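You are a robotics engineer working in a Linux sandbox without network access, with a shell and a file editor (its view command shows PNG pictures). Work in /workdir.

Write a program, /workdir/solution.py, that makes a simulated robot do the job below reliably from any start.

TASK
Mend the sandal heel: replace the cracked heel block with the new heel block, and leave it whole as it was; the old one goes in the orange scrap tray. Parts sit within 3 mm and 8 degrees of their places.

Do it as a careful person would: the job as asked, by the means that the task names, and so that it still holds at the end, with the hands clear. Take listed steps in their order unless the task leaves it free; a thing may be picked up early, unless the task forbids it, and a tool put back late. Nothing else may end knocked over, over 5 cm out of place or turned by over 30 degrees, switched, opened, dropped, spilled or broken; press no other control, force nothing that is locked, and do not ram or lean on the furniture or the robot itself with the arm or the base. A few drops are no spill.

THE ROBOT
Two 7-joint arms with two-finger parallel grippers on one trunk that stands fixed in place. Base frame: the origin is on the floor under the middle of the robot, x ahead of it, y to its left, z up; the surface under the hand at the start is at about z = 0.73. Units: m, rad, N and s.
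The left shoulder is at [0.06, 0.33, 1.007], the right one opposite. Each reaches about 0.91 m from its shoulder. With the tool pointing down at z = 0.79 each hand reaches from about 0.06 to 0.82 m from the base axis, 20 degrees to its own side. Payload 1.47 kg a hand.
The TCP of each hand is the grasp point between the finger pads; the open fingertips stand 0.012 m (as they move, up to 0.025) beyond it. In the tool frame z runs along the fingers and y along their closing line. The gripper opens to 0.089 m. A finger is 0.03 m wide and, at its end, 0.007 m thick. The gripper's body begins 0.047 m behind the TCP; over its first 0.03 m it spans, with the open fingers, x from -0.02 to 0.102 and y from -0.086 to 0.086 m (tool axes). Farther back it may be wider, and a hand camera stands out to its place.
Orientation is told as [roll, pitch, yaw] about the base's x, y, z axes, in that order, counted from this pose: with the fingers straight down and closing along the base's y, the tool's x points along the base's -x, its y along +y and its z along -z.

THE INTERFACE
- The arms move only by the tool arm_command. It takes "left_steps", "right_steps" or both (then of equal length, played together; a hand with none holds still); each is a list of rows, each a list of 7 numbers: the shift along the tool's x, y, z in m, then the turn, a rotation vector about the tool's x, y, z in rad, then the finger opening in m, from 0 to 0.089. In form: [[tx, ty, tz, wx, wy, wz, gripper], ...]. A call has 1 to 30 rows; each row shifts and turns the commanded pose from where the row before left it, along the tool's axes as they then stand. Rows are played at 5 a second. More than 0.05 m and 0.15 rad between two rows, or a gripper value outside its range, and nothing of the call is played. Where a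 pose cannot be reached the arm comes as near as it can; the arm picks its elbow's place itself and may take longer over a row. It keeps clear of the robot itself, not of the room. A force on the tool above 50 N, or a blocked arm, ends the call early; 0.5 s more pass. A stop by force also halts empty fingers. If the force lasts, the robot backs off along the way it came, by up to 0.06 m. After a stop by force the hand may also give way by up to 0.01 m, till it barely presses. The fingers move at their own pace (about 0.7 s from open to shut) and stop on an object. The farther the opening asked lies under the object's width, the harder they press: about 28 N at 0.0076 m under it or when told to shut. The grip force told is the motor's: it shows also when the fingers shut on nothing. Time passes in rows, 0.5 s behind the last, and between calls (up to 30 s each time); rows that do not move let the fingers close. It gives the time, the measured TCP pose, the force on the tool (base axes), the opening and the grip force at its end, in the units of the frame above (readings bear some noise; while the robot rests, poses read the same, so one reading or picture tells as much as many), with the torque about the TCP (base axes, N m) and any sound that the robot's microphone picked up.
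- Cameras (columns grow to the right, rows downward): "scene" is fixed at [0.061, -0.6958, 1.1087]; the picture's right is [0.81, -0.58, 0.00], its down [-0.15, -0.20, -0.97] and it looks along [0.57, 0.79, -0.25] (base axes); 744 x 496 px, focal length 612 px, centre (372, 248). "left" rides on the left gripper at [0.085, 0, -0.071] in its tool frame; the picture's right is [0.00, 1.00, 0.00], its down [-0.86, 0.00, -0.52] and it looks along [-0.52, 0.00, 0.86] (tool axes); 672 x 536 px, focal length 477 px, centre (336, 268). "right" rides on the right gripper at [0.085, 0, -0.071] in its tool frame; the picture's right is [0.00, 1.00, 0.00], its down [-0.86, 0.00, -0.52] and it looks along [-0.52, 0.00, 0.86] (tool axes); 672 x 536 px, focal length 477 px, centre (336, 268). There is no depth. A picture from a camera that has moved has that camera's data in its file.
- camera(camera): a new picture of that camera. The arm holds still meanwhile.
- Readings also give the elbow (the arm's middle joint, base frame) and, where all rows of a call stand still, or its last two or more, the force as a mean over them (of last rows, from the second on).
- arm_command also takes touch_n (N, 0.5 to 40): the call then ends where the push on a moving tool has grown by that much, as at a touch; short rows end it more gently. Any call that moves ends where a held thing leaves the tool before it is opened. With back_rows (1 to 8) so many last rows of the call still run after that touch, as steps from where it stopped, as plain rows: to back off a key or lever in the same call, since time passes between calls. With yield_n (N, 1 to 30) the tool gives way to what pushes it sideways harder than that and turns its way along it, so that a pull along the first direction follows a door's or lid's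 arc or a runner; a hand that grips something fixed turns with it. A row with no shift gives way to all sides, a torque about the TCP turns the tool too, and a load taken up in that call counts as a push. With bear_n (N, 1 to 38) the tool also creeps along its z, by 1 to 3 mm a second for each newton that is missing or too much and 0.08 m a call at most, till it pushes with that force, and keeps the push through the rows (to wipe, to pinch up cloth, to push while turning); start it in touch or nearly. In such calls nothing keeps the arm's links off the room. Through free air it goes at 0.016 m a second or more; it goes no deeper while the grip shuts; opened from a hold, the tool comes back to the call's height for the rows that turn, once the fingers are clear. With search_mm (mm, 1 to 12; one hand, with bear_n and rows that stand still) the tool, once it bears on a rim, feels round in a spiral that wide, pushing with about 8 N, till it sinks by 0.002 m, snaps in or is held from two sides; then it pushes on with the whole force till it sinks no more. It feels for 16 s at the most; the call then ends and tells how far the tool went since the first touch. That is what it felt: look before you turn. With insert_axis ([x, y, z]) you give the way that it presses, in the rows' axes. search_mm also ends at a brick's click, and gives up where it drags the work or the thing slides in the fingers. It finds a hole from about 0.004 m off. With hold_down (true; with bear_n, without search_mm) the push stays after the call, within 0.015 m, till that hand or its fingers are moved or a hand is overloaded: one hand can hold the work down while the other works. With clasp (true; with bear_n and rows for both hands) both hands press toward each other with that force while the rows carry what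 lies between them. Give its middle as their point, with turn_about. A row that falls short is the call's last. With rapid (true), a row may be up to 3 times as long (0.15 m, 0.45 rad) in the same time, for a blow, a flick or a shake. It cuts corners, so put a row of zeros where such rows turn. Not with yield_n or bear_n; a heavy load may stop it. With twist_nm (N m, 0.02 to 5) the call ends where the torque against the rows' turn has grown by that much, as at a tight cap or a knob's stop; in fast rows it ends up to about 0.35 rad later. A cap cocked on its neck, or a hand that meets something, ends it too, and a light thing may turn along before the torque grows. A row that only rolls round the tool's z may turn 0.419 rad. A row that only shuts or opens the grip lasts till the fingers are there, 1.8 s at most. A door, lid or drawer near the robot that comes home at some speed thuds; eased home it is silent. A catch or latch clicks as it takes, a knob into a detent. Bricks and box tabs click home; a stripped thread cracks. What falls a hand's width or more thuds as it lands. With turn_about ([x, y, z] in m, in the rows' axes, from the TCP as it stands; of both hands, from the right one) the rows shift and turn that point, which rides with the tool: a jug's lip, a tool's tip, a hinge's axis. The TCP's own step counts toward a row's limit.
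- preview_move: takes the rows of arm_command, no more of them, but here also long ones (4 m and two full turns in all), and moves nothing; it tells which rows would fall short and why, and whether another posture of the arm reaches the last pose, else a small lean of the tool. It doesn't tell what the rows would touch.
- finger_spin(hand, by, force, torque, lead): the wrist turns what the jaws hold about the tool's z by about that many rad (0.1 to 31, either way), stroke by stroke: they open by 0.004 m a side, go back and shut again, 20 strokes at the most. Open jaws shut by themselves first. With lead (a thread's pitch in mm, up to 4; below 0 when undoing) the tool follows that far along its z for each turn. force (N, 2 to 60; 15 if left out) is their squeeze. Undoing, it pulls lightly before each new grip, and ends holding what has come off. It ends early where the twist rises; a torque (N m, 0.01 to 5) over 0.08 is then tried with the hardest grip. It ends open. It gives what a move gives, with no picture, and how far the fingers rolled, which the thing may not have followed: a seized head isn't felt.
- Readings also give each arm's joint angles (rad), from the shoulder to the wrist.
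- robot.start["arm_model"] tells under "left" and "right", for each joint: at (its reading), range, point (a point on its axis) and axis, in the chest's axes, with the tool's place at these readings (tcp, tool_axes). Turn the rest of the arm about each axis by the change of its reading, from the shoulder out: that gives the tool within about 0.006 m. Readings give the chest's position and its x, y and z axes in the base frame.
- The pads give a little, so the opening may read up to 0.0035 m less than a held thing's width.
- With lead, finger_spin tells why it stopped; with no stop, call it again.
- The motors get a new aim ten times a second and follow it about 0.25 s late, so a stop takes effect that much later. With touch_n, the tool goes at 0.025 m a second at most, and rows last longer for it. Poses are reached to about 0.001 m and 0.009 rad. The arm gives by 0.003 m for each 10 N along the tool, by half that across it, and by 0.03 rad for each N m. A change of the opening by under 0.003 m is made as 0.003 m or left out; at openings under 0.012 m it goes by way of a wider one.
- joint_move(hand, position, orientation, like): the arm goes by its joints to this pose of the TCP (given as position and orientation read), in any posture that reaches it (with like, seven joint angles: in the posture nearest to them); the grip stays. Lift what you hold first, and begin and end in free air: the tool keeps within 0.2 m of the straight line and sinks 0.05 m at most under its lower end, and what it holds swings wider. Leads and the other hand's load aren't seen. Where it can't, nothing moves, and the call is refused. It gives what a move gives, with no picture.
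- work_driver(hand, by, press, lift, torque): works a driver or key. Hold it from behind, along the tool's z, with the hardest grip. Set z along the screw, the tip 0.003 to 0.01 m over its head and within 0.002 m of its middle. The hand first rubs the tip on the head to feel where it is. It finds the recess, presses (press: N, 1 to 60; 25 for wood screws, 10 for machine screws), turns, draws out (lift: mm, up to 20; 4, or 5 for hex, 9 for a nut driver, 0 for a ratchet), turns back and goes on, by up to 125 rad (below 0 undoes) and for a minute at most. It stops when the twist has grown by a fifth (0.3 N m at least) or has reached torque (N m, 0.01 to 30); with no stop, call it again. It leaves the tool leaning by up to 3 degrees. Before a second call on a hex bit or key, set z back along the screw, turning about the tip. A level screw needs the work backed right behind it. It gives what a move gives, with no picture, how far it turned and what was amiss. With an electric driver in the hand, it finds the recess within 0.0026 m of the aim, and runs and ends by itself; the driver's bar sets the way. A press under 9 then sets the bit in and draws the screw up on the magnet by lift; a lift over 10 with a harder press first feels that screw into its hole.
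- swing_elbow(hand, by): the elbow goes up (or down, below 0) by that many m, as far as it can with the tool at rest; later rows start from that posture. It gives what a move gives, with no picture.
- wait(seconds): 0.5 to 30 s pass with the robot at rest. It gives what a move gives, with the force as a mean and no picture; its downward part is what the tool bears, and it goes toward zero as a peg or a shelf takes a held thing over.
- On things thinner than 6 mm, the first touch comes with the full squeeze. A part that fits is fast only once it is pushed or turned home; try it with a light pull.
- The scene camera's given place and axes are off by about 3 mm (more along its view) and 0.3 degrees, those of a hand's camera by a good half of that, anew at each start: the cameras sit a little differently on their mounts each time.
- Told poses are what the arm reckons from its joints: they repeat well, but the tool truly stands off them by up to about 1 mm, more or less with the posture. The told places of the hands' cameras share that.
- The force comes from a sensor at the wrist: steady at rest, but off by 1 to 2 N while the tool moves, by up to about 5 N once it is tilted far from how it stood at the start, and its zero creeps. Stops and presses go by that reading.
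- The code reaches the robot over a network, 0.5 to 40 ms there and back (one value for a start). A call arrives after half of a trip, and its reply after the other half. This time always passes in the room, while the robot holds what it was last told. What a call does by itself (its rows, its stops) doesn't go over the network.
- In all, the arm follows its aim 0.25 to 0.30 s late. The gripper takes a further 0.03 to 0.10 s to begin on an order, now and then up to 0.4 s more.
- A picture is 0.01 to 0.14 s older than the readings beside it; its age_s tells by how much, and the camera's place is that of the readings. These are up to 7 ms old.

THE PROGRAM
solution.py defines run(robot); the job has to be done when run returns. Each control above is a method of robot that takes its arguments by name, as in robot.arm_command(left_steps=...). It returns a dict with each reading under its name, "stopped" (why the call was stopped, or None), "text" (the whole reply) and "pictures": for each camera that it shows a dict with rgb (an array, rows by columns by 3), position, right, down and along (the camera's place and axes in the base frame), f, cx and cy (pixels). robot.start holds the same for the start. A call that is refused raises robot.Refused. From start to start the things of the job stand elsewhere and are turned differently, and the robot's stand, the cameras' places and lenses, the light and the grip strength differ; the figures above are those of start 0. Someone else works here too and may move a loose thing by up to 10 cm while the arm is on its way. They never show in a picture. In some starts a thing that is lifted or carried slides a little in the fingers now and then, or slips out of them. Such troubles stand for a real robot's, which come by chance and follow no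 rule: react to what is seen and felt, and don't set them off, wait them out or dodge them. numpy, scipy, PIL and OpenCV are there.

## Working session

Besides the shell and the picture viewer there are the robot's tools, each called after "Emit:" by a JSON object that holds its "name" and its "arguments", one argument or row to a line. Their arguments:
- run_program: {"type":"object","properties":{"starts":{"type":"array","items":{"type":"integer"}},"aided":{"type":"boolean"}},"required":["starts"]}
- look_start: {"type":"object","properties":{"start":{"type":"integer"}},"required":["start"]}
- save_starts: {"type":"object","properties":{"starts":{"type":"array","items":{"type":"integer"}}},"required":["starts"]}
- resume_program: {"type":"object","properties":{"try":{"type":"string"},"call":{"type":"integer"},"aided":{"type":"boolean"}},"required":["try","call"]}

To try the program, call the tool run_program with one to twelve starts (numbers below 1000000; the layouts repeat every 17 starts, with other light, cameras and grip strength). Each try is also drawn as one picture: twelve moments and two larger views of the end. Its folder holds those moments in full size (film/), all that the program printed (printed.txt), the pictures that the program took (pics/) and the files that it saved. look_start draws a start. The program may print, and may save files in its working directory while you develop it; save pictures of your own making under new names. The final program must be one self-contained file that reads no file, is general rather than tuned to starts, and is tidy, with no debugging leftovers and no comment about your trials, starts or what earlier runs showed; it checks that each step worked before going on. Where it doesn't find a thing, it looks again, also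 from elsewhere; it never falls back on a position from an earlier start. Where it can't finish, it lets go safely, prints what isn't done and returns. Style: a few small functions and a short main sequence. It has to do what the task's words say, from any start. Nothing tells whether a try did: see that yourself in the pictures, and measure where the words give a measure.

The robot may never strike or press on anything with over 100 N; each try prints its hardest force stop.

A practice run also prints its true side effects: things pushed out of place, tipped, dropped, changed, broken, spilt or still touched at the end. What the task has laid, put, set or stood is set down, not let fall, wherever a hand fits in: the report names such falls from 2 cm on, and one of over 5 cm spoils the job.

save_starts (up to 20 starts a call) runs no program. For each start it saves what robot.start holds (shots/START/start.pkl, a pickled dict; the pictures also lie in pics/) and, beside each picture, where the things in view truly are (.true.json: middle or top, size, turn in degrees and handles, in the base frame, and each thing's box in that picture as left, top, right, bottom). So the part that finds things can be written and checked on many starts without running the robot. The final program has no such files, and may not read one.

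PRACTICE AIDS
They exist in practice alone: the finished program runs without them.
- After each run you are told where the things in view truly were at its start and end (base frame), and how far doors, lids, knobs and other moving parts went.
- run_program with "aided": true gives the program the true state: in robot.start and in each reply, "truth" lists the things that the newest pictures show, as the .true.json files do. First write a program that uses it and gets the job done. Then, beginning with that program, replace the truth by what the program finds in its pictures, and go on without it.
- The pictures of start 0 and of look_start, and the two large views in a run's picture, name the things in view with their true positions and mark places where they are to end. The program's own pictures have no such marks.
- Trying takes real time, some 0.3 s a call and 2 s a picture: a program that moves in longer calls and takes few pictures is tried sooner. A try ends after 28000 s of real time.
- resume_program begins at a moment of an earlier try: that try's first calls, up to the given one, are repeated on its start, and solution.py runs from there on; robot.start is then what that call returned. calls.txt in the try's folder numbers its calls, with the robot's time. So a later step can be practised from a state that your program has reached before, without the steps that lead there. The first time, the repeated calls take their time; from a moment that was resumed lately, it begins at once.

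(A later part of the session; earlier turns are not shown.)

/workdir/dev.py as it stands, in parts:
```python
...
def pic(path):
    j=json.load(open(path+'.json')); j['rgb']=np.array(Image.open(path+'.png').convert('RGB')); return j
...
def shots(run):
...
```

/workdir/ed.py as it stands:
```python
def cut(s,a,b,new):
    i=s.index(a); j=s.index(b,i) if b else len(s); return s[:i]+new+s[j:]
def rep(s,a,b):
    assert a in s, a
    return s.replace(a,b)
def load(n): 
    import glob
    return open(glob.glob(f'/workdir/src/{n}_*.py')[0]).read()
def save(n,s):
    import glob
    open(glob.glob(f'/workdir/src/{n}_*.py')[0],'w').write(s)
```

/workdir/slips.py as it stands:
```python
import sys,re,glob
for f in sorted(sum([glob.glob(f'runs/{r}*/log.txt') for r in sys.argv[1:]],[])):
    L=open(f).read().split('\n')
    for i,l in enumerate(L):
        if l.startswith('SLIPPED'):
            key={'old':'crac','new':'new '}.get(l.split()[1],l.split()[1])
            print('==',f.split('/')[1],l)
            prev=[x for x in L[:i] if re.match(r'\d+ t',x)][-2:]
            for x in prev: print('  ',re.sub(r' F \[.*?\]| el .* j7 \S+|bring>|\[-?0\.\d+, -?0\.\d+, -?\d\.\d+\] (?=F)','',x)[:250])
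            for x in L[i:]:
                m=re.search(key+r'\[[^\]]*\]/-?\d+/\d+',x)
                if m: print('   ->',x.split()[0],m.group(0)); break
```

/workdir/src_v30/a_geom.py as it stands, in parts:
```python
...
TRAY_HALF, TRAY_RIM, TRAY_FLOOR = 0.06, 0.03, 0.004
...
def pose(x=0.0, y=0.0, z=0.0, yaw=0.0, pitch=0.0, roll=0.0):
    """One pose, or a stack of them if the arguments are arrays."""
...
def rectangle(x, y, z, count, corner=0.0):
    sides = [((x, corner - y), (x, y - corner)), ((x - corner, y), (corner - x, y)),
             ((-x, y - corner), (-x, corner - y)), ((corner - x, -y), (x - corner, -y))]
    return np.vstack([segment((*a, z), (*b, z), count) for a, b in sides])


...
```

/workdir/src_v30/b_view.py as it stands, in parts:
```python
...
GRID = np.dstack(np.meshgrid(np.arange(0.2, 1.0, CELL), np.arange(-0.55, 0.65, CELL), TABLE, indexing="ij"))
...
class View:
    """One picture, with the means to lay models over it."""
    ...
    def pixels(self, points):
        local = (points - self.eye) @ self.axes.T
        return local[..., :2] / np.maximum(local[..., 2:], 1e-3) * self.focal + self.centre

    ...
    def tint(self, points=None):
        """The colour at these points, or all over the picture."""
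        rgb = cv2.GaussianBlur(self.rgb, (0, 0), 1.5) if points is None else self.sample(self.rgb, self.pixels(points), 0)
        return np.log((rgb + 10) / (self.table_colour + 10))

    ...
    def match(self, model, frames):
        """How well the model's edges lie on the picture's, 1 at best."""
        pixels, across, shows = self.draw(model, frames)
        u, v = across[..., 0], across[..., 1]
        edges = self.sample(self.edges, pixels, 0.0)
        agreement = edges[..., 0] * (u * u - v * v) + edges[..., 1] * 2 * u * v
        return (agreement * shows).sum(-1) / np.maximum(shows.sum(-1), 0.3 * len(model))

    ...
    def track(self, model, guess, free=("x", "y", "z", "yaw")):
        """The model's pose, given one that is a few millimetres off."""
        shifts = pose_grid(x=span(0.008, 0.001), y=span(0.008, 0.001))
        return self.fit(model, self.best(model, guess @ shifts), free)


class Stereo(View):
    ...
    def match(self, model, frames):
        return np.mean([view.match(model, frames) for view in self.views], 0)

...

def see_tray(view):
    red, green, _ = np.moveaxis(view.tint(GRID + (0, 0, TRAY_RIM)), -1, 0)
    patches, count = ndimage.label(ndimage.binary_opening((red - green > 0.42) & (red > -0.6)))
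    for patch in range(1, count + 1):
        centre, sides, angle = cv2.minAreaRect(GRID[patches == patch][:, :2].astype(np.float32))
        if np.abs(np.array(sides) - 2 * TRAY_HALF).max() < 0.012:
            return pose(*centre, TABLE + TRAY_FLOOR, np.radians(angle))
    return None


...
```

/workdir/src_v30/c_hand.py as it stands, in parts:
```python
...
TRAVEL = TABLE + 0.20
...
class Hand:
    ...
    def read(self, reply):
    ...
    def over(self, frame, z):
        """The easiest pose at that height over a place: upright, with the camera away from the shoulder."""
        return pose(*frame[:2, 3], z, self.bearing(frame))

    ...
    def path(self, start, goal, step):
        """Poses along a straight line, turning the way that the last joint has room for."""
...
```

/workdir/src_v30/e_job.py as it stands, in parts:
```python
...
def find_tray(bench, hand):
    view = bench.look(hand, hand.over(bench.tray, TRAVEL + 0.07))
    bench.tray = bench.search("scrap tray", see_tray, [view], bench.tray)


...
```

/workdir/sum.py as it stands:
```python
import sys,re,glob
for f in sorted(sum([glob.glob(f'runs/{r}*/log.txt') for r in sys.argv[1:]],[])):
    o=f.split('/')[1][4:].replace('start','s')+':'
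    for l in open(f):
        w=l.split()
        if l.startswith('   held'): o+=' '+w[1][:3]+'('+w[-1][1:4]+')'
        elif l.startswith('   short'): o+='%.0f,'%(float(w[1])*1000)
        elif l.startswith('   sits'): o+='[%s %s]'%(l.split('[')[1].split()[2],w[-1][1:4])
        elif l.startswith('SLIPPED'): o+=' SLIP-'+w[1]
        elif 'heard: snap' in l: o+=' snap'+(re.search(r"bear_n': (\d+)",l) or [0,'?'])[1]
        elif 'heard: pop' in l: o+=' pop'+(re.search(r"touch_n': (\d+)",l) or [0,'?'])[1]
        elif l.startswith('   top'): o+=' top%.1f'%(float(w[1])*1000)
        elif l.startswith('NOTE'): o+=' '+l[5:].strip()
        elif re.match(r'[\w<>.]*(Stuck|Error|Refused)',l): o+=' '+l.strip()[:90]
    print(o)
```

```bash
cd /workdir && python3 sum.py 031; cat runs/031_*/printed.txt | sort | uniq -c; python3 slips.py 031 2>/dev/null | head -40
```

```text
s124: pop15 SLIP-old new(.86)37,21,6,-0,[-0.4 .90] tri(.87)11,-2,[-0.5 .89] lif(.77)3,-1,[-0.7 .90] tip(.70)1,[1.3 .97] snap32 top-0.1
s125: pop15 new(.78)37,21,6,-0,[0.1 .89] tri(.87)11,-0,[0.5 .88] lif(.76)3,0,[0.7 .88] tip(.74)1,[1.0 .97] snap20 top-0.1
s126: pop15 new(.81)37,22,6,-1,[-0.4 .89] tri(.88)11,0,[0.4 .88] lif(.75)11,2,[-0.9 .88] tip(.58)2,2,[0.8 .95] snap20 top-0.1
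s127: pop15 new(.85)37,21,6,0,[-0.1 .88] tri(.88)14,-1,[-1.0 .90] lif(.83)12,12,12,8,-0,[0.3 .89] tip(.57)0,[-0.1 .97] snap32 top0.0
s128: pop15 new(.87)37,20,5,-0,[-0.1 .90] tri(.90)10,0,[-0.6 .90] lif(.76)12,12,12,12,12,12,12,12,12, lif(.78)6,1,[-0.6 .86] tip(.81)0,[0.8 .97] snap26 top0.2
s129: pop15 SLIP-old new(.82)40,37,37,28,11,2,[0.4 .86] tri(.87)10,-1,[0.1 .87] lif(.78)2,[-0.2 .88] tip(.59)2,[0.1 .96] snap32 top0.1
s130: pop15 new(.83)37,22,6,0,[0.3 .88] tri(.87)11,-0,[0.3 .86] lif(.76)5,-0,[0.8 .89] tip(.61)1,[1.1 .94] snap20 top0.1
s131: pop15 SLIP-old SLIP-new new(.89)39,25,15,4,0,[0.4 .92] tri(.91)10,0,[0.5 .90] lif(.76)6,0,[0.0 .89] tip(.75)1,[1.9 .97] snap20 top-0.1
s132: pop15 new(.81)37,20,4,-0,[0.2 .91] tri(.89)10,-0,[0.3 .89] lif(.77)3,0,[0.8 .90] tip(.57)6,6,6,6,6,6,6,6,6, tip(.73)5,5,5,5,5,5,5,5,5, tip(.70)2,[1.5 .96] snap26 top0.0
s133: pop15 new(.82)36,21,6,-0,[0.2 .90] tri(.90)12,1,[-0.9 .87] lif(.85)3,-0,[0.8 .89] tip(.75)1,[1.2 .97] snap26 top0.0
s134: pop15 SLIP-lift SLIP-old SLIP-old SLIP-old new(.82)36,21,5,-0,[-0.4 .90] tri(.89)13,0,[0.1 .90] lif(.84)11,11,11,10,5,-0,[-0.6 .89] tip(.63)1,[0.5 .97] snap32 top0.2
s135: pop15 new(.83)41,27,14,1,[0.2 .89] tri(.89)9,-1,[-0.6 .89] lif(.78)10,3,-1,[-1.2 .89] tip(.64)1,[0.4 .97] snap20 top0.0
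== 031_start124 SLIPPED old block Slipped()
   109 t178 R pick_up>grasp>move 3  [0.4316, -0.0025, 0.7843] F [-0.4, 0.2, 0.4] w 0.0661  
   110 t179 R pick_up>grasp>move 5 {'touch_n': 6} [0.4317, -0.0021, 0.7748] F [-0.5, -0.8, 1.7] w 0.0661 STOP:stopped in row 5 (right hand): the force on the tool changed by as muc 
   -> 117 crac[469,27,743]/-1/0
== 031_start129 SLIPPED old block Slipped()
   108 t179 R pick_up>look>go>travel>raise_elbow 0 {'hand': 'right', 'by': 0.3} [0.4593, -0.0396, 0.9297] F [-0.2, 0.0, 0.0] w 0.0659  ['right hand out of reach, approached as far as the arm can: row 1']
   109 t180 R pick_up>look>go>travel>move 4  [0.4587, -0.0395, 0.8242] F [-0.2, -0.6, 0.2] w 0.0659  
   -> 117 crac[533,-90,743]/-1/0
== 031_start131 SLIPPED old block Slipped()
   124 t198 R pick_up>move 4  [0.4587, 0.0004, 0.8152] F [0.2, -0.2, -0.3] w 0.0518  
   125 t200 R scrap>look>go>carry>move 15  [0.499, -0.0432, 0.8286] F [0.1, 0.2, 0.8] w 0.039 STOP:stopped in row 6 (right hand): the held thing left the tool; the comma ['stopped in row 6 (right hand): the held thing left the tool; the commanded pose i
   -> 132 crac[467,-27,743]/-34/0
== 031_start131 SLIPPED new block Slipped()
   183 t291 L pick_up>move 4  [0.4803, 0.1837, 0.8142] F [-0.4, -0.1, -0.5] w 0.0518  
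   184 t293 L line_up>look_at_heel>look>go>carry>move 30  [0.4928, 0.1857, 0.8533] F [-0.4, -0.3, 0.0] w 0.039 STOP:stopped in row 6 (left hand): the held thing left the tool; the comman ['stopped in row 6 (left hand): the held thing left the tool; the 
   -> 189 new [489,173,743]/50/0
== 031_start134 SLIPPED lift Slipped()
   64 t106 L unstack>shift>move 5 {'touch_n': 6} [0.6084, 0.1203, 0.9003] F [-0.4, -0.4, -0.2] w 0.0499  
   65 t109 L park>set_down>go>carry>move 13  [0.4681, 0.1106, 0.7978] F [-0.1, 0.0, 0.4] w 0.0391 STOP:stopped in row 11 (left hand): the held thing left the tool; the comma ['heard: thud', 'stopped in row 11 (left hand): the held thing left the tool; t
   -> 70 lift[528,129,734]/-82/180
== 031_start134 SLIPPED old block Slipped()
   121 t194 R pick_up>move 4  [0.4299, -0.0002, 0.8146] F [-0.3, -0.1, -0.7] w 0.052  
   122 t196 R scrap>look>go>carry>move 15  [0.4648, -0.0595, 0.8269] F [-0.1, 0.1, -0.7] w 0.0391 STOP:stopped in row 5 (right hand): the held thing left the tool; the comma ['stopped in row 5 (right hand): the held thing left the tool; the commanded po
   -> 129 crac[431,-23,743]/1/0
== 031_start134 SLIPPED old block Slipped()
   141 t231 R pick_up>grasp>settle>move 1  [0.4439, -0.0259, 0.765] F [-0.6, 0.4, 0.1] w 0.066  
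   142 t232 R pick_up>grasp>grip 1  [0.4439, -0.0259, 0.765] F [-0.6, 0.4, 0.1] w 0.0391  
   -> 149 crac[488,-62,743]/1/0
== 031_start134 SLIPPED old block Slipped()
   181 t293 R pick_up>grasp>grip 1  [0.4589, -0.0013, 0.7645] F [-0.5, 0.2, -0.8] w 0.052  
   182 t295 R pick_up>move 4  [0.459, -0.0016, 0.8153] F [-0.6, 0.1, -0.6] w 0.0391 STOP:stopped in row 4 (right hand): the held thing left the tool; the comma ['stopped in row 4 (right hand): the held thing left the tool; the commanded pose is now the 
   -> 189 crac[450,3,743]/8/0
```

View /workdir/runs/031_start128/film.png

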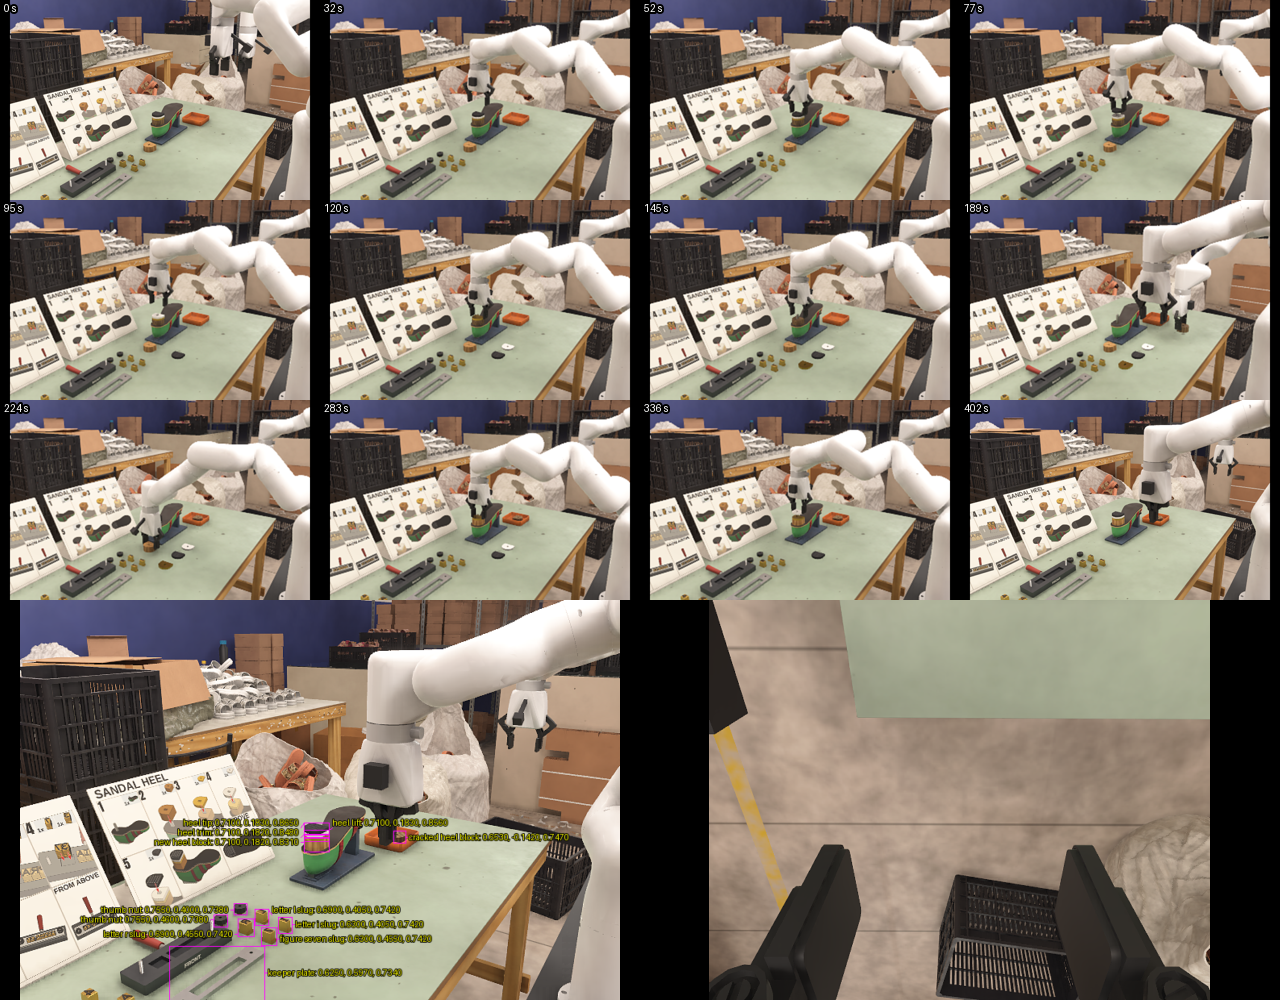

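```bash
cd /workdir && cat dev.py | head -40; grep -n "scrap\|locate old\|pick old" runs/031_start128/log.txt | cut -c1-230
```

```text
import json,pickle,glob,time,sys
from PIL import Image
exec(''.join(open(f).read() for f in sorted(glob.glob('/workdir/src/*.py'))))
np.set_printoptions(precision=4,suppress=True,linewidth=200)
def pic(path):
    j=json.load(open(path+'.json')); j['rgb']=np.array(Image.open(path+'.png').convert('RGB')); return j
def overlay(v,items,scale=2,crop=None):
    im=cv2.resize(np.clip(255*(v.rgb/255)**0.8,0,255).astype(np.uint8),None,fx=scale,fy=scale,interpolation=cv2.INTER_CUBIC)
    for m,f in items:
        px,ac,sh=v.draw(m,f)
        for p in px[sh]: cv2.circle(im,tuple(np.round(((p+0.5)*scale-0.5)*16).astype(int)),20,(255,0,0),-1,cv2.LINE_AA,4)
    if crop:
        c=((px[sh].mean(0)+0.5)*scale).astype(int); h=crop*scale//2
        im=np.pad(im,((h,h),(h,h),(0,0)))[max(c[1],0):max(c[1],0)+2*h,max(c[0],0):max(c[0],0)+2*h]
    return im
def true_pose(t):
    return pose(*t['centre'][:2],t['foot_top_z'][0],np.radians(t['yaw']))@pose(0.002)
def fmt(f):
    n=numbers(f); return '[%.1f %.1f %.1f | %.1f %.1f %.1f]'%(*(n[:3]*1000),*np.degrees(n[3:]))
def log(*a): print(*a)
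NAMES={'heel tip':'tip','heel lift':'lift','heel trim':'trim','new heel block':'new block','cracked heel block':'old block'}
import re,os
def shots(run):
    if not os.path.exists(f'{run}/shots.json'): return
    S=json.load(open(f'{run}/shots.json'))
    files=sorted(f[:-4] for f in glob.glob(f'{run}/pics/*.png') if not os.path.basename(f).startswith('000'))
    m=re.search(r'   (?:seat|calib) \[[^\]]*\] \[([^\]]*)\]',open(f'{run}/log.txt').read())
    es=np.array(m.group(1).split(),float) if m else np.zeros(3)
    tc={c:np.median(pic(f'{run}/pics/000_{c}')['rgb'][:180].reshape(-1,3),0) for c in('left','right')}
    for s,f in zip(S,files):
        s['file']=f
        if s['cam']=='scene': continue
        s['hand']=pose(*s['pos'],*s['ori'][::-1])@pose(yaw=np.pi)
        s['T']={NAMES.get(t['name'],t['name']):t for t in s['truth'] or []}
        s['view']=lambda s=s:View(pic(s['file']),tc[s['cam']],rotate(s['hand'],es if s['cam']=='left' else np.zeros(3)))
        yield s
def held_kind(s):
    if not 0.044<s['width']<0.056: return None
    tipp=(s['hand']@pose(z=-0.019))[:3,3]
    c=[(norm((np.array(t['centre'])-tipp)*(.3,.3,1)),k) for k,t in s['T'].items() if k in THICK]
112:   locate old block [449.8 1.3 729.4 | -0.1 -0.0 0.0] 0.9616782925471247
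121:   pick old block [454.9 1.0 733.9 | -0.2 -0.0 0.0] 0.9492395159583762
129:118 t193 R bring>scrap>look>go>carry>move 17  [0.6444, -0.1428, 0.8089] [0.01, -0.005, 3.138] F [0.1, 0.1, 0.4] w 0.052 el 1.2 j7 0.461  
130:119 t194 R bring>scrap>look>go>carry>raise_elbow 0 {'hand': 'right', 'by': 0.3} [0.644, -0.1428, 0.8096] [0.01, -0.005, 3.138] F [-0.2, 0.3, 0.6] w 0.052 el 1.2 j7 0.461  ['right hand out of reach, approached as far as the arm
131:120 PIC right bring>scrap>look>look new [687,283,743]/-101/0 trim[550,362,734]/-90/0 lift[551,172,734]/-90/0 tip[550,263,734]/-90/0 crac[628,-142,788]/0/0 scra[670,-145,745]/-90/0 last[710,93,804]/-90/0
132:121 t196 R bring>scrap>set_down>go>carry>move 4  [0.6695, -0.1417, 0.809] [0.01, -0.005, 3.138] F [-0.2, 0.6, 0.0] w 0.052 el 1.18 j7 0.442  
133:122 t197 R bring>scrap>set_down>go>carry>raise_elbow 0 {'hand': 'right', 'by': 0.3} [0.6694, -0.1419, 0.809] [0.01, -0.005, 3.138] F [0.2, 0.3, 0.5] w 0.052 el 1.18 j7 0.442  ['right hand out of reach, approached as far as the
134:123 t198 R bring>scrap>set_down>shift>move 6 {'touch_n': 4} [0.669, -0.1423, 0.7803] [0.01, -0.005, 3.138] F [-0.2, 0.6, 0.5] w 0.052 el 1.17 j7 0.447  
135:124 t201 R bring>scrap>set_down>shift>move 13 {'touch_n': 3} [0.6694, -0.1424, 0.7688] [0.01, -0.005, 3.138] F [0.1, 0.4, 0.5] w 0.052 el 1.17 j7 0.449 STOP:stopped in row 9 (right hand): the force on the tool changed by as mu
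136:125 t202 R bring>scrap>set_down>grip 1  [0.6693, -0.1424, 0.7687] [0.01, -0.005, 3.138] F [0.4, 0.5, 0.3] w 0.0664 el 1.17 j7 0.449  
137:126 t203 R bring>scrap>set_down>shift>move 4  [0.6691, -0.142, 0.8242] [0.01, -0.005, 3.138] F [-0.1, 0.3, 0.8] w 0.0664 el 1.19 j7 0.435  
138:127 t204 R scrap>find_tray>look>go>travel>move 4  [0.6693, -0.141, 0.9302] [0.01, -0.005, 3.138] F [-0.1, 0.2, 0.1] w 0.0664 el 1.21 j7 0.407  
139:128 t206 R scrap>find_tray>look>go>travel>move 3  [0.6594, -0.1394, 0.9998] [0.011, -0.004, -2.838] F [0.0, 0.5, 0.8] w 0.0664 el 1.22 j7 0.108  
140:129 t206 R bring>scrap>find_tray>look>go>travel>raise_elbow 0 {'hand': 'right', 'by': 0.3} [0.6595, -0.1393, 0.9999] [0.011, -0.004, -2.838] F [-0.2, 0.6, 0.4] w 0.0664 el 1.22 j7 0.11  ['right hand out of reach, approached as
141:130 PIC right bring>scrap>find_tray>look>look new [687,283,743]/-101/0 trim[550,362,734]/-90/0 lift[551,172,734]/-90/0 tip[550,263,734]/-90/0 crac[653,-142,747]/0/0 scra[670,-145,745]/-90/0 last[710,93,804]/-90/0
143:   locate old block [659.6 -141.3 739.0 | -0.3 -0.0 0.0] 0.8872486583060246
```

```bash
cd /workdir && cat > t20.py <<'E'
from dev import *
for run in sorted(glob.glob('runs/031_*')):
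    S=json.load(open(f'{run}/shots.json'))
    files=sorted(f[:-4] for f in glob.glob(f'{run}/pics/*.png') if not os.path.basename(f).startswith('000'))
    tc={}
    T=[t for s in S for t in s['truth'] or [] if t['name']=='scrap tray'][0]
    o=run[-3:]+' '+str(T['size'] if 'size' in T else '')
    for s,f in zip(S,files):
        if s['cam'] not in tc: tc[s['cam']]=np.median(pic(f)['rgb'][:180],(0,1))
        if 'survey' in s['who'] or 'find_tray' in s['who']:
            v=View(pic(f),tc[s['cam']]); t=see_tray(v)
            if t is None: o+=' | none'; continue
            rim=np.vstack([rectangle(h,h,TRAY_RIM-TRAY_FLOOR,8) for h in (TRAY_HALF,)])
            u=v.track(rim,t,('x','y','yaw'))
            o+=' | %s %s %.2f'%(np.round((t[:2,3]-T['centre'][:2])*1000),np.round((u[:2,3]-T['centre'][:2])*1000),v.match(rim,u))
    print(o)
E
ulimit -v 3000000; timeout 500 python3 t20.py
```

```text
124 [0.12, 0.12, 0.03] | [-7.  3.] [-1.  2.] 0.87 | [-5. 12.] [-4. 13.] 0.52 | none | [-1.  1.] [-3.  1.] 0.82
125 [0.12, 0.12, 0.03] | [-6.  2.] [-1.  2.] 0.90 | [-4. 11.] [ 2. 12.] 0.52 | none | [4. 1.] [2. 0.] 0.85
126 [0.12, 0.12, 0.03] | [-7.  0.] [-2. -0.] 0.86 | [-1. 10.] [ 4. 11.] 0.50 | none | [1. 0.] [ 1. -1.] 0.75
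127 [0.12, 0.12, 0.03] | [-6.  1.] [-0.  1.] 0.88 | [-4. 10.] [ 3. 14.] 0.53 | none | [ 1. -2.] [ 2. -2.] 0.81
128 [0.12, 0.12, 0.03] | none | [-10.   4.] [-9. -1.] 0.56 | none | [4. 0.] [3. 1.] 0.82
129 [0.12, 0.12, 0.03] | [-9.  2.] [-3.  2.] 0.84 | none | none | none | none | [0. 1.] [-2.  0.] 0.79
130 [0.12, 0.12, 0.03] | [-7.  1.] [-2.  2.] 0.87 | [-4. 11.] [ 3. 13.] 0.51 | none | [-0.  1.] [-0.  1.] 0.81
131 [0.12, 0.12, 0.03] | [-11.   0.] [-4. -0.] 0.88 | [-7.  4.] [-15.  -2.] 0.74 | none | none | none | [1. 1.] [0. 1.] 0.84
132 [0.12, 0.12, 0.03] | none | none | none | none | none | none | none | [0. 1.] [-1.  1.] 0.83 | [1. 3.] [-0.  0.] 0.78 | [5. 1.] [4. 1.] 0.90
133 [0.12, 0.12, 0.03] | [-6. -1.] [-1. -0.] 0.85 | [-5.  8.] [1. 3.] 0.85 | none | [-0. -1.] [ 0. -1.] 0.76
134 [0.12, 0.12, 0.03] | [-6. -1.] [-1. -1.] 0.88 | [-7. 15.] [-7. 18.] 0.50 | none | none | none | [1. 0.] [0. 0.] 0.88
135 [0.12, 0.12, 0.03] | none | none | none | none | none | none | none | [-1.  1.] [-2. -0.] 0.52 | [-1.  2.] [-2.  5.] 0.55 | [4. 1.] [3. 2.] 0.88
```

```bash
cd /workdir && cat ed.py && python3 - <<'E'
import re
p='/workdir/src/b_view.py'; s=open(p).read()
old=s[s.index('def see_tray'):s.index('    for patch in range(1, count + 1):')]
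new='''def see_tray(view):
    """The tray stands where the picture is orange both at the table's height and at the rim's."""
    red, green, _ = np.moveaxis(view.tint(np.array([GRID, GRID + (0, 0, TRAY_RIM)])), -1, 0)
    patches, count = ndimage.label(ndimage.binary_opening(((red - green > 0.42) & (red > -0.6)).all(0)))
'''
open(p,'w').write(s.replace(old,new))
E
cat > t20.py <<'E'
from dev import *
for run in sorted(glob.glob('runs/031_*')+glob.glob('runs/027_*')):
    S=json.load(open(f'{run}/shots.json'))
    files=sorted(f[:-4] for f in glob.glob(f'{run}/pics/*.png') if not os.path.basename(f).startswith('000'))
    tc={}
    T=[t for s in S for t in s['truth'] or [] if t['name']=='scrap tray'][0]
    o=run[-3:]+' '+str(T['centre'][:2])
    for s,f in zip(S,files):
        if s['cam'] not in tc: tc[s['cam']]=np.median(pic(f)['rgb'][:180],(0,1))
        if 'survey' in s['who'] or 'find_tray' in s['who'] or 'scrap' in s['who']:
            v=View(pic(f),tc[s['cam']]); t=see_tray(v)
            o+=' | '+('none' if t is None else str(np.round((t[:2,3]-T['centre'][:2])*1000)))
    print(o)
E
ulimit -v 3000000; timeout 500 python3 t20.py
```

```text
def cut(s,a,b,new):
    i=s.index(a); j=s.index(b,i) if b else len(s); return s[:i]+new+s[j:]
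def rep(s,a,b):
    assert a in s, a
    return s.replace(a,b)
def load(n): 
    import glob
    return open(glob.glob(f'/workdir/src/{n}_*.py')[0]).read()
def save(n,s):
    import glob
    open(glob.glob(f'/workdir/src/{n}_*.py')[0],'w').write(s)
100 [0.57, -0.195] | [-4. -1.] | none | none | [ 4. -1.] | [ 4. -1.]
101 [0.67, -0.145] | [1. 1.] | [ 3. -0.] | none | none | none | none | none | [-1.  3.] | [0. 3.] | [0. 1.] | [0. 1.]
102 [0.57, -0.245] | [-0.  0.] | none | none | [ 2. -1.] | none | none | none | none | none | none | none
104 [0.57, -0.195] | [-1. -1.] | none | none | [2. 0.] | none | none | none
107 [0.57, -0.195] | [-0. -1.] | none | none | [ 1. -1.] | [ 1. -1.]
109 [0.57, -0.195] | [-1.  1.] | none | none | [ 1. -1.] | [ 1. -1.]
110 [0.57, -0.195] | [-1. -2.] | none | none | [-0.  3.] | [-0.  3.]
111 [0.67, -0.145] | [ 1. -1.] | [ 0. -1.] | none | [ 4. -1.] | [ 4. -1.]
114 [0.62, -0.145] | [0. 0.] | [3. 3.] | none | [0. 1.] | [0. 1.]
115 [0.62, -0.145] | [-6. -1.] | [ 0. -0.] | none | [4. 1.] | [4. 1.]
116 [0.57, -0.095] | [-5.  0.] | [ 4. -1.] | none
118 [0.67, -0.145] | [2. 1.] | [ 9. -1.] | none | none | none | none | none | [-1. -1.] | [-1. -3.] | [ 0. -1.] | [ 1. -1.]
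124 [0.57, -0.195] | [-1.  3.] | none | none | none | [-1.  1.]
125 [0.57, -0.195] | [1. 2.] | none | none | none | none
126 [0.57, -0.195] | [-1.  0.] | none | none | none | [-0.  0.]
127 [0.57, -0.195] | [1. 1.] | none | none | none | [ 1. -2.]
128 [0.67, -0.145] | [ 0. -1.] | [ 0. -4.] | none | none | [4. 0.]
129 [0.62, -0.245] | [-1. -0.] | none | none | none | none | none | none
130 [0.57, -0.195] | [-1.  1.] | none | none | none | [-0.  1.]
131 [0.62, -0.145] | [-2.  0.] | [ 1. -4.] | none | none | none | none | none
132 [0.62, -0.145] | [0. 1.] | [ 5. -1.] | none | none | none | none | none | [0. 1.] | [1. 0.] | none | [6. 1.]
133 [0.57, -0.095] | [ 1. -1.] | [2. 1.] | none | none | [-0. -1.]
134 [0.57, -0.195] | [ 1. -1.] | none | none | none | none | none | none
135 [0.67, -0.145] | [-1.  1.] | [-1. -0.] | none | none | none | none | none | [-1.  0.] | [-1.  0.] | none | [4. 1.]
```

```bash
cd /workdir && cat > t21.py <<'E'
from dev import *
ims=[]
for run in ['runs/031_start125','runs/031_start132','runs/031_start135','runs/031_start129']:
    S=json.load(open(f'{run}/shots.json'))
    files=sorted(f[:-4] for f in glob.glob(f'{run}/pics/*.png') if not os.path.basename(f).startswith('000'))
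    tc={}
    for s,f in zip(S,files):
        if s['cam'] not in tc: tc[s['cam']]=np.median(pic(f)['rgb'][:180],(0,1))
        if 'find_tray' in s['who']:
            v=View(pic(f),tc[s['cam']]); t=v.tint(); m=(t[...,0]-t[...,1]>0.42)&(t[...,0]>-0.6)
            ims.append(np.vstack([cv2.resize(pic(f)['rgb'],None,fx=.45,fy=.45),cv2.resize((m[...,None]*np.array([255,255,255])).astype(np.uint8),None,fx=.45,fy=.45)])); break
Image.fromarray(np.hstack(ims)).save('o_tray1.png')
E
python3 t21.py
```

```text
(no output)
```

View /workdir/o_tray1.png

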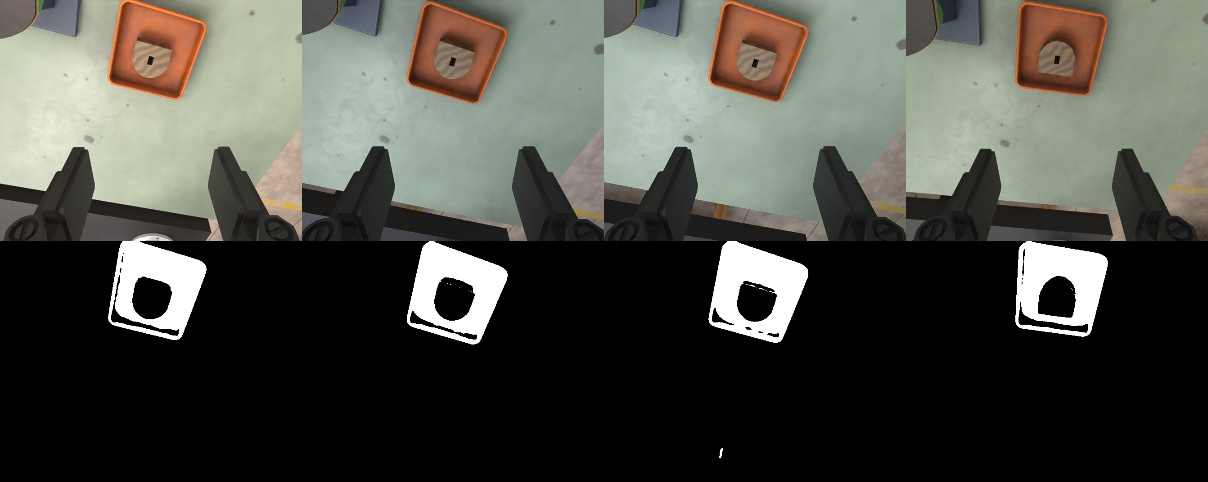

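```bash
cd /workdir && python3 - <<'E'
from ed import *
s=load('b')
s=cut(s,'def see_tray','    for patch in range(1, count + 1):','''def see_tray(view):
    """The tray stands where the picture is orange both at the table's height and at the rim's."""
    def orange(height):
        red, green, _ = np.moveaxis(view.tint(GRID + (0, 0, height)), -1, 0)
        return ndimage.binary_fill_holes((red - green > 0.42) & (red > -0.9))

    patches, count = ndimage.label(ndimage.binary_opening(orange(0) & orange(TRAY_RIM)))
''')
save('b',s)
s=load('e')
s=rep(s,'hand.over(bench.tray, TRAVEL + 0.07))','hand.over(bench.tray, TRAVEL + 0.07) @ pose(pitch=-0.3))')
save('e',s)
E
ulimit -v 3000000; timeout 500 python3 t20.py
```

```text
100 [0.57, -0.195] | [-4. -1.] | none | none | [ 4. -1.] | [ 4. -1.]
101 [0.67, -0.145] | [1. 1.] | [ 3. -0.] | none | none | none | none | none | [-1.  3.] | [0. 3.] | [0. 1.] | [0. 1.]
102 [0.57, -0.245] | [-0.  0.] | none | none | [ 2. -1.] | [ 2. -1.] | [ 1. -1.] | [ 1. -1.] | [ 1. -1.] | [ 1. -1.] | [ 1. -1.] | [ 1. -1.]
104 [0.57, -0.195] | [-1. -1.] | none | none | [2. 0.] | [2. 0.] | [ 2. -1.] | [2. 0.]
107 [0.57, -0.195] | [-0. -1.] | none | none | [ 1. -1.] | [ 1. -1.]
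109 [0.57, -0.195] | [-1.  1.] | none | none | [ 1. -1.] | [ 1. -1.]
110 [0.57, -0.195] | [-1. -2.] | none | none | [-0.  3.] | [-0.  3.]
111 [0.67, -0.145] | [ 1. -1.] | [ 0. -1.] | none | [ 4. -1.] | [ 4. -1.]
114 [0.62, -0.145] | [0. 0.] | [3. 3.] | none | [0. 1.] | [0. 1.]
115 [0.62, -0.145] | [-6. -1.] | [ 0. -0.] | none | [4. 1.] | [4. 1.]
116 [0.57, -0.095] | [-5.  0.] | [ 4. -1.] | none
118 [0.67, -0.145] | [2. 1.] | [ 9. -1.] | none | none | none | none | none | [-1. -1.] | [-1. -3.] | [ 0. -1.] | [ 1. -1.]
124 [0.57, -0.195] | [-1.  3.] | none | none | none | [-1.  1.]
125 [0.57, -0.195] | [1. 2.] | none | none | none | [2. 1.]
126 [0.57, -0.195] | [-1.  0.] | none | none | none | [-0.  0.]
127 [0.57, -0.195] | [1. 1.] | none | none | none | [ 1. -2.]
128 [0.67, -0.145] | [ 0. -1.] | [ 0. -4.] | none | none | [4. 0.]
129 [0.62, -0.245] | [-1. -0.] | none | none | none | [ 0. -0.] | [ 0. -0.] | [0. 1.]
130 [0.57, -0.195] | [-1.  1.] | none | none | none | [-0.  1.]
131 [0.62, -0.145] | [-2.  0.] | [ 1. -4.] | none | none | [3. 1.] | [1. 1.] | [1. 1.]
132 [0.62, -0.145] | [0. 1.] | [ 5. -1.] | none | none | none | none | none | [0. 1.] | [1. 0.] | none | [4. 1.]
133 [0.57, -0.095] | [ 1. -1.] | [2. 1.] | none | none | [-0. -1.]
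134 [0.57, -0.195] | [ 1. -1.] | none | none | none | [1. 0.] | [ 1. -1.] | [1. 0.]
135 [0.67, -0.145] | [-1.  1.] | [-1. -0.] | none | none | none | none | none | [-1.  0.] | [-1.  0.] | none | [4. 1.]
```

```bash
cd /workdir && awk '/pick tip/{f=1} f' runs/031_start132/log.txt | grep -v "raise_elbow" | cut -c1-210 | sed 's/bring>mount>//; s/el 1.*j7 [-0-9.]*//' | head -90
```

```text
   pick tip [511.1 290.4 729.7 | -89.7 -0.0 0.0] 0.9717201638753219
232 t343 L bring>pick_up>grasp>move 3  [0.5107, 0.2798, 0.7748] [0.003, 0.0, 1.576] F [0.0, 0.0, -0.1] w 0.0665   
233 t345 L bring>pick_up>grasp>move 5 {'touch_n': 6} [0.5107, 0.2802, 0.7546] [0.002, 0.0, 1.576] F [0.2, 0.0, 0.1] w 0.0665   
234 t345 L bring>pick_up>grasp>settle>move 1  [0.5106, 0.2801, 0.7548] [0.002, 0.0, 1.576] F [0.2, 0.1, 0.2] w 0.0665   
235 t346 L bring>pick_up>grasp>grip 1  [0.5107, 0.28, 0.7549] [0.0, 0.0, 1.576] F [0.4, -0.1, 1.0] w 0.05   
236 t348 L bring>pick_up>move 4  [0.5102, 0.2806, 0.8051] [0.002, 0.002, 1.576] F [0.1, -0.2, -0.2] w 0.05   
237 PIC left look new [660,183,831]/-90/0 trim[660,183,848]/-90/0 lift[659,183,856]/-90/0 tip[510,292,784]/-90/0 crac[613,-144,747]/0/0 last[660,93,804]/-90/0
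   pocket -0.13939604591038512
238 t351 L line_up>look_at_heel>look>go>carry>move 14  [0.6594, 0.2015, 0.91] [0.0, 0.0, 1.567] F [0.2, 0.2, -0.2] w 0.05   
240 PIC left line_up>look_at_heel>look>look new [660,183,831]/-90/0 trim[660,183,848]/-90/0 lift[659,183,856]/-90/0 tip[659,213,890]/-90/0 crac[613,-144,747]/0/0 last[660,93,804]/-90/0 scra[620,-145
   seat 3 [659.9 181.7 818.5 | -90.1 -0.0 0.0] 0.811893958737012
   held tip [0.2 -0.0 0.6 | 0.0 0.1 0.0] 0.5763010404544949
241 t354 L line_up>move 1  [0.6598, 0.2016, 0.9051] [0.0, 0.0, 1.567] F [-0.1, 0.1, -0.1] w 0.05   
242 t355 L line_up>settle>move 4  [0.6589, 0.1716, 0.8956] [0.0, 0.0, 1.567] F [0.0, 0.0, -0.2] w 0.0514   
243 t356 L line_up>settle>move 1  [0.6606, 0.172, 0.8945] [0.0, 0.0, 1.567] F [0.3, 0.2, -0.3] w 0.0522   
244 t357 L line_up>settle>move 1  [0.6594, 0.1723, 0.8954] [0.0, 0.0, 1.567] F [0.4, 0.0, -0.4] w 0.0522   
245 t359 L thread>sink>press 8 {'bear_n': 4} [0.6603, 0.1715, 0.8912] [-0.003, 0.0, 1.567] F [-0.5, 0.5, 4.0] w 0.0522   
   short 0.0062
246 t361 L thread>sink>press 8 {'bear_n': 4} [0.6603, 0.1714, 0.8912] [-0.003, 0.0, 1.567] F [-0.6, 0.3, 4.0] w 0.0522   
   short 0.0062
247 t363 L thread>sink>press 8 {'bear_n': 5} [0.6604, 0.1714, 0.8912] [-0.003, 0.002, 1.567] F [-0.6, -0.5, 5.1] w 0.0522   
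   short 0.0062
248 t366 L thread>sink>press 8 {'bear_n': 5} [0.6604, 0.1716, 0.8912] [-0.004, 0.004, 1.566] F [-0.7, -1.5, 5.0] w 0.0522   
   short 0.0062
249 t368 L thread>sink>press 8 {'bear_n': 5} [0.6606, 0.1719, 0.8912] [-0.004, 0.004, 1.566] F [-0.7, -1.5, 5.0] w 0.0522   
   short 0.0062
250 t370 L thread>sink>press 8 {'bear_n': 5} [0.6606, 0.172, 0.8912] [-0.003, 0.0, 1.567] F [-0.6, 0.2, 5.1] w 0.0522   
   short 0.0062
251 t372 L thread>sink>press 8 {'bear_n': 5} [0.6606, 0.1719, 0.8912] [-0.003, 0.002, 1.567] F [0.1, 0.1, 3.8] w 0.0522   
   short 0.0062
252 t374 L thread>sink>press 8 {'bear_n': 5} [0.6606, 0.1717, 0.8912] [-0.005, 0.0, 1.569] F [0.0, 1.1, 5.1] w 0.0522   
   short 0.0062
253 t376 L thread>sink>press 8 {'bear_n': 5} [0.6607, 0.1714, 0.8912] [-0.005, 0.0, 1.569] F [-0.1, 1.0, 5.1] w 0.0522   
   short 0.0062
254 t379 L thread>ease_off>press 8 {'bear_n': 1} [0.6598, 0.17, 0.8909] [0.0, 0.002, 1.567] F [0.0, -0.2, 0.3] w 0.0522   
255 t380 L shift>move 5 {'touch_n': 5} [0.6595, 0.1704, 0.903] [0.0, 0.0, 1.567] F [0.1, 0.0, 0.1] w 0.0522   
256 t382 L line_up>look_at_heel>look>go>carry>move 4  [0.6603, 0.2022, 0.9113] [0.0, 0.0, 1.567] F [0.1, -0.1, -0.2] w 0.0522   
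258 PIC left line_up>look_at_heel>look>look new [660,183,831]/-90/0 trim[660,183,848]/-90/0 lift[659,183,856]/-90/0 tip[660,220,890]/-90/0 crac[613,-144,747]/0/0 last[660,93,804]/-90/0 scra[620,-145
   seat 3 [660.0 181.4 818.7 | -90.1 -0.0 0.0] 0.7421182973935467
   held tip [-6.0 0.0 -1.2 | -0.0 0.5 0.0] 0.7393319310526499
259 t384 L line_up>move 1  [0.6602, 0.202, 0.9069] [0.0, 0.0, 1.567] F [0.2, 0.1, -0.2] w 0.0522   
260 t385 L line_up>settle>move 4  [0.6596, 0.166, 0.8971] [0.003, 0.009, 1.567] F [0.0, 0.0, 0.0] w 0.0522   
261 t388 L thread>sink>press 8 {'bear_n': 4} [0.6601, 0.1659, 0.8914] [0.0, 0.008, 1.569] F [-0.4, 0.3, 4.2] w 0.0522   
   short 0.0049
262 t390 L thread>sink>press 8 {'bear_n': 4} [0.6603, 0.1659, 0.8914] [0.002, 0.007, 1.569] F [-0.5, 0.5, 3.3] w 0.0522   
   short 0.0049
263 t392 L thread>sink>press 8 {'bear_n': 5} [0.6603, 0.166, 0.8914] [0.0, 0.008, 1.569] F [-0.7, 0.2, 4.3] w 0.0522   
   short 0.0049
264 t394 L thread>sink>press 8 {'bear_n': 5} [0.6603, 0.1662, 0.8914] [0.0, 0.009, 1.567] F [-0.3, -0.8, 3.9] w 0.0522   
   short 0.0049
265 t396 L thread>sink>press 8 {'bear_n': 5} [0.6605, 0.1666, 0.8912] [-0.002, 0.009, 1.567] F [-0.5, -0.5, 5.2] w 0.0522   
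   short 0.0047
266 t398 L thread>sink>press 8 {'bear_n': 5} [0.6605, 0.1668, 0.8912] [0.0, 0.009, 1.569] F [-0.1, 0.2, 4.1] w 0.0522   
   short 0.0047
267 t401 L thread>sink>press 8 {'bear_n': 5} [0.6605, 0.1667, 0.8912] [-0.002, 0.007, 1.569] F [-0.1, 1.1, 5.2] w 0.0522   
   short 0.0047
268 t403 L thread>sink>press 8 {'bear_n': 5} [0.6607, 0.1665, 0.8912] [-0.002, 0.005, 1.571] F [-0.1, 1.9, 5.6] w 0.0522   
   short 0.0048
269 t405 L thread>sink>press 8 {'bear_n': 5} [0.661, 0.1662, 0.8911] [0.0, 0.005, 1.571] F [-0.5, 2.0, 4.8] w 0.0522   
   short 0.0047
270 t407 L thread>ease_off>press 8 {'bear_n': 1} [0.6598, 0.1642, 0.8907] [0.004, 0.009, 1.569] F [0.2, 0.2, 0.0] w 0.0522   
271 t409 L shift>move 5 {'touch_n': 5} [0.6596, 0.1643, 0.9026] [0.004, 0.009, 1.567] F [0.2, 0.2, 0.0] w 0.0522   
272 t410 L line_up>look_at_heel>look>go>carry>move 4  [0.6601, 0.1964, 0.9103] [-0.003, 0.008, 1.569] F [0.4, -0.1, -0.2] w 0.0522   
274 PIC left line_up>look_at_heel>look>look new [660,183,831]/-90/0 trim[660,183,848]/-90/0 lift[660,183,856]/-90/0 tip[660,217,888]/-90/4 crac[613,-144,747]/0/0 last[660,93,804]/-90/0 scra[620,-145
   seat 3 [660.3 181.5 818.4 | -90.1 -0.0 0.0] 0.8088224090659054
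   held tip [-2.9 -0.0 0.8 | -0.0 -3.9 -0.0] 0.7063183540046054
275 t413 L line_up>move 1  [0.66, 0.1963, 0.9048] [-0.003, 0.008, 1.569] F [0.2, 0.4, -0.1] w 0.0522   
276 t414 L line_up>settle>move 4  [0.6608, 0.162, 0.8946] [-0.003, -0.059, 1.569] F [0.3, 0.4, -0.1] w 0.0522   
277 t415 L line_up>settle>move 1  [0.6606, 0.1616, 0.8948] [-0.003, -0.059, 1.567] F [0.3, 0.1, -0.1] w 0.0522   
278 t417 L thread>sink>press 8 {'bear_n': 4} [0.6609, 0.1614, 0.8866] [-0.005, -0.061, 1.569] F [-1.1, 0.3, 4.5] w 0.0522   
   short 0.0015
279 t419 L thread>ease_off>press 8 {'bear_n': 1} [0.6602, 0.1615, 0.8866] [-0.004, -0.059, 1.567] F [0.2, 0.0, 0.6] w 0.0522   
280 t420 L grip 1  [0.6601, 0.1615, 0.8865] [-0.004, -0.059, 1.567] F [0.3, 0.0, 0.3] w 0.0665   
281 t421 L locate>sits_on_heel>look>go>travel>move 2  [0.6599, 0.1618, 0.9305] [-0.005, -0.059, 1.567] F [0.1, 0.2, 0.1] w 0.0665   
282 t422 L locate>sits_on_heel>look>go>travel>move 1  [0.66, 0.1714, 0.9312] [0.0, -0.003, 1.576] F [0.2, 0.4, 0.1] w 0.0665   
284 PIC left bring>locate>sits_on_heel>look>look new [660,183,831]/-90/0 trim[660,183,848]/-90/0 lift[659,183,856]/-90/0 tip[660,183,866]/-90/0 crac[613,-144,747]/0/0 last[660,93,804]/-90/0 scra[620,-145,745]/-
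   sits tip [0.2 0.2 1.5 | -0.0 -0.0 0.0] 0.9677474830333639
285 t424 L press_tip_home>touch_tip>grip 1  [0.6602, 0.1716, 0.9313] [0.0, -0.003, 1.576] F [0.2, 0.0, 0.3] w 0.0   
286 t426 L press_tip_home>touch_tip>settle>move 4  [0.6596, 0.1816, 0.9014] [0.0, -0.003, 1.576] F [0.1, 0.2, 0.0] w 0.0   
287 t427 L press_tip_home>touch_tip>settle>move 1  [0.6607, 0.1812, 0.9016] [0.0, -0.003, 1.576] F [0.4, 0.0, 0.0] w 0.0   
288 t429 L press_tip_home>touch_tip>shift>move 16 {'touch_n': 3} [0.6607, 0.181, 0.8953] [0.0, -0.003, 1.576] F [0.0, 0.3, 0.9] w 0.0  STOP:stopped in row 11 (left hand): the force on the tool 
289 t432 L press_tip_home>press 8 {'bear_n': 14} [0.663, 0.1809, 0.8948] [-0.014, 0.0, 1.576] F [-1.2, 0.6, 13.7] w 0.0   
290 t434 L press_tip_home>press 8 {'bear_n': 20} [0.6646, 0.1807, 0.8949] [-0.019, 0.0, 1.578] F [-1.5, 1.8, 19.6] w 0.0   
291 t436 L press_tip_home>press 8 {'bear_n': 26} [0.6651, 0.1813, 0.8938] [-0.026, 0.0, 1.575] F [-2.6, 2.2, 25.6] w 0.0   ['heard: snap']
292 t438 L press_tip_home>ease_off>press 8 {'bear_n': 1} [0.6611, 0.1811, 0.8943] [0.002, 0.002, 1.574] F [0.3, 0.0, 0.7] w 0.0   
293 t439 L press_tip_home>shift>move 2  [0.6611, 0.1813, 0.9089] [0.002, 0.002, 1.574] F [0.2, 0.0, 0.2] w 0.0   
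294 t440 L press_tip_home>touch_tip>grip 1  [0.6612, 0.1813, 0.9088] [0.002, 0.002, 1.574] F [0.3, 0.0, 0.2] w 0.0   
295 t441 L press_tip_home>touch_tip>settle>move 1  [0.6603, 0.1812, 0.9011] [0.002, 0.002, 1.574] F [0.3, 0.0, 0.1] w 0.0   
296 t443 L press_tip_home>touch_tip>shift>move 16 {'touch_n': 3} [0.6598, 0.1818, 0.8943] [0.002, 0.002, 1.574] F [0.2, 0.2, 0.7] w 0.0  STOP:stopped in row 10 (left hand): the force on the tool
   top 0.0
```

```bash
cd /workdir && cat > t22.py <<'E'
from dev import *
ims=[]
for run in ['runs/031_start134','runs/031_start133','runs/031_start130']:
    for s in shots(run):
        if 'pick_up' in s['who'] and 'lift' in s['T'] and norm(np.array(s['T']['lift']['centre'][:2])-s['hand'][:2,3])<0.03:
            t=s['T']['lift']; print(run,t)
            v=s['view'](); c=v.pixels(np.array(t['centre'])).astype(int); im=pic(s['file'])['rgb']
            im=np.pad(im,((110,110),(110,110),(0,0)))[c[1]:c[1]+220,c[0]:c[0]+220]
            ims.append(cv2.resize(im,None,fx=2,fy=2,interpolation=cv2.INTER_CUBIC))
Image.fromarray(np.hstack(ims)).save('o_flip1.png')
E
python3 t22.py
```

```text
runs/031_start134 {'name': 'heel lift', 'centre': [0.528, 0.129, 0.734], 'size': [0.048, 0.052, 0.008], 'yaw': -82.0, 'tilt': 180, 'foot_top_z': [0.73, 0.738]}
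runs/031_start134 {'name': 'heel lift', 'centre': [0.45, 0.004, 0.734], 'size': [0.048, 0.052, 0.008], 'yaw': 0.0, 'tilt': 180, 'foot_top_z': [0.73, 0.738]}
runs/031_start133 {'name': 'heel lift', 'centre': [0.45, 0.412, 0.734], 'size': [0.048, 0.052, 0.008], 'yaw': -90.0, 'tilt': 0, 'foot_top_z': [0.73, 0.738]}
runs/031_start130 {'name': 'heel lift', 'centre': [0.449, 0.312, 0.734], 'size': [0.048, 0.052, 0.008], 'yaw': -90.0, 'tilt': 0, 'foot_top_z': [0.73, 0.738]}
```

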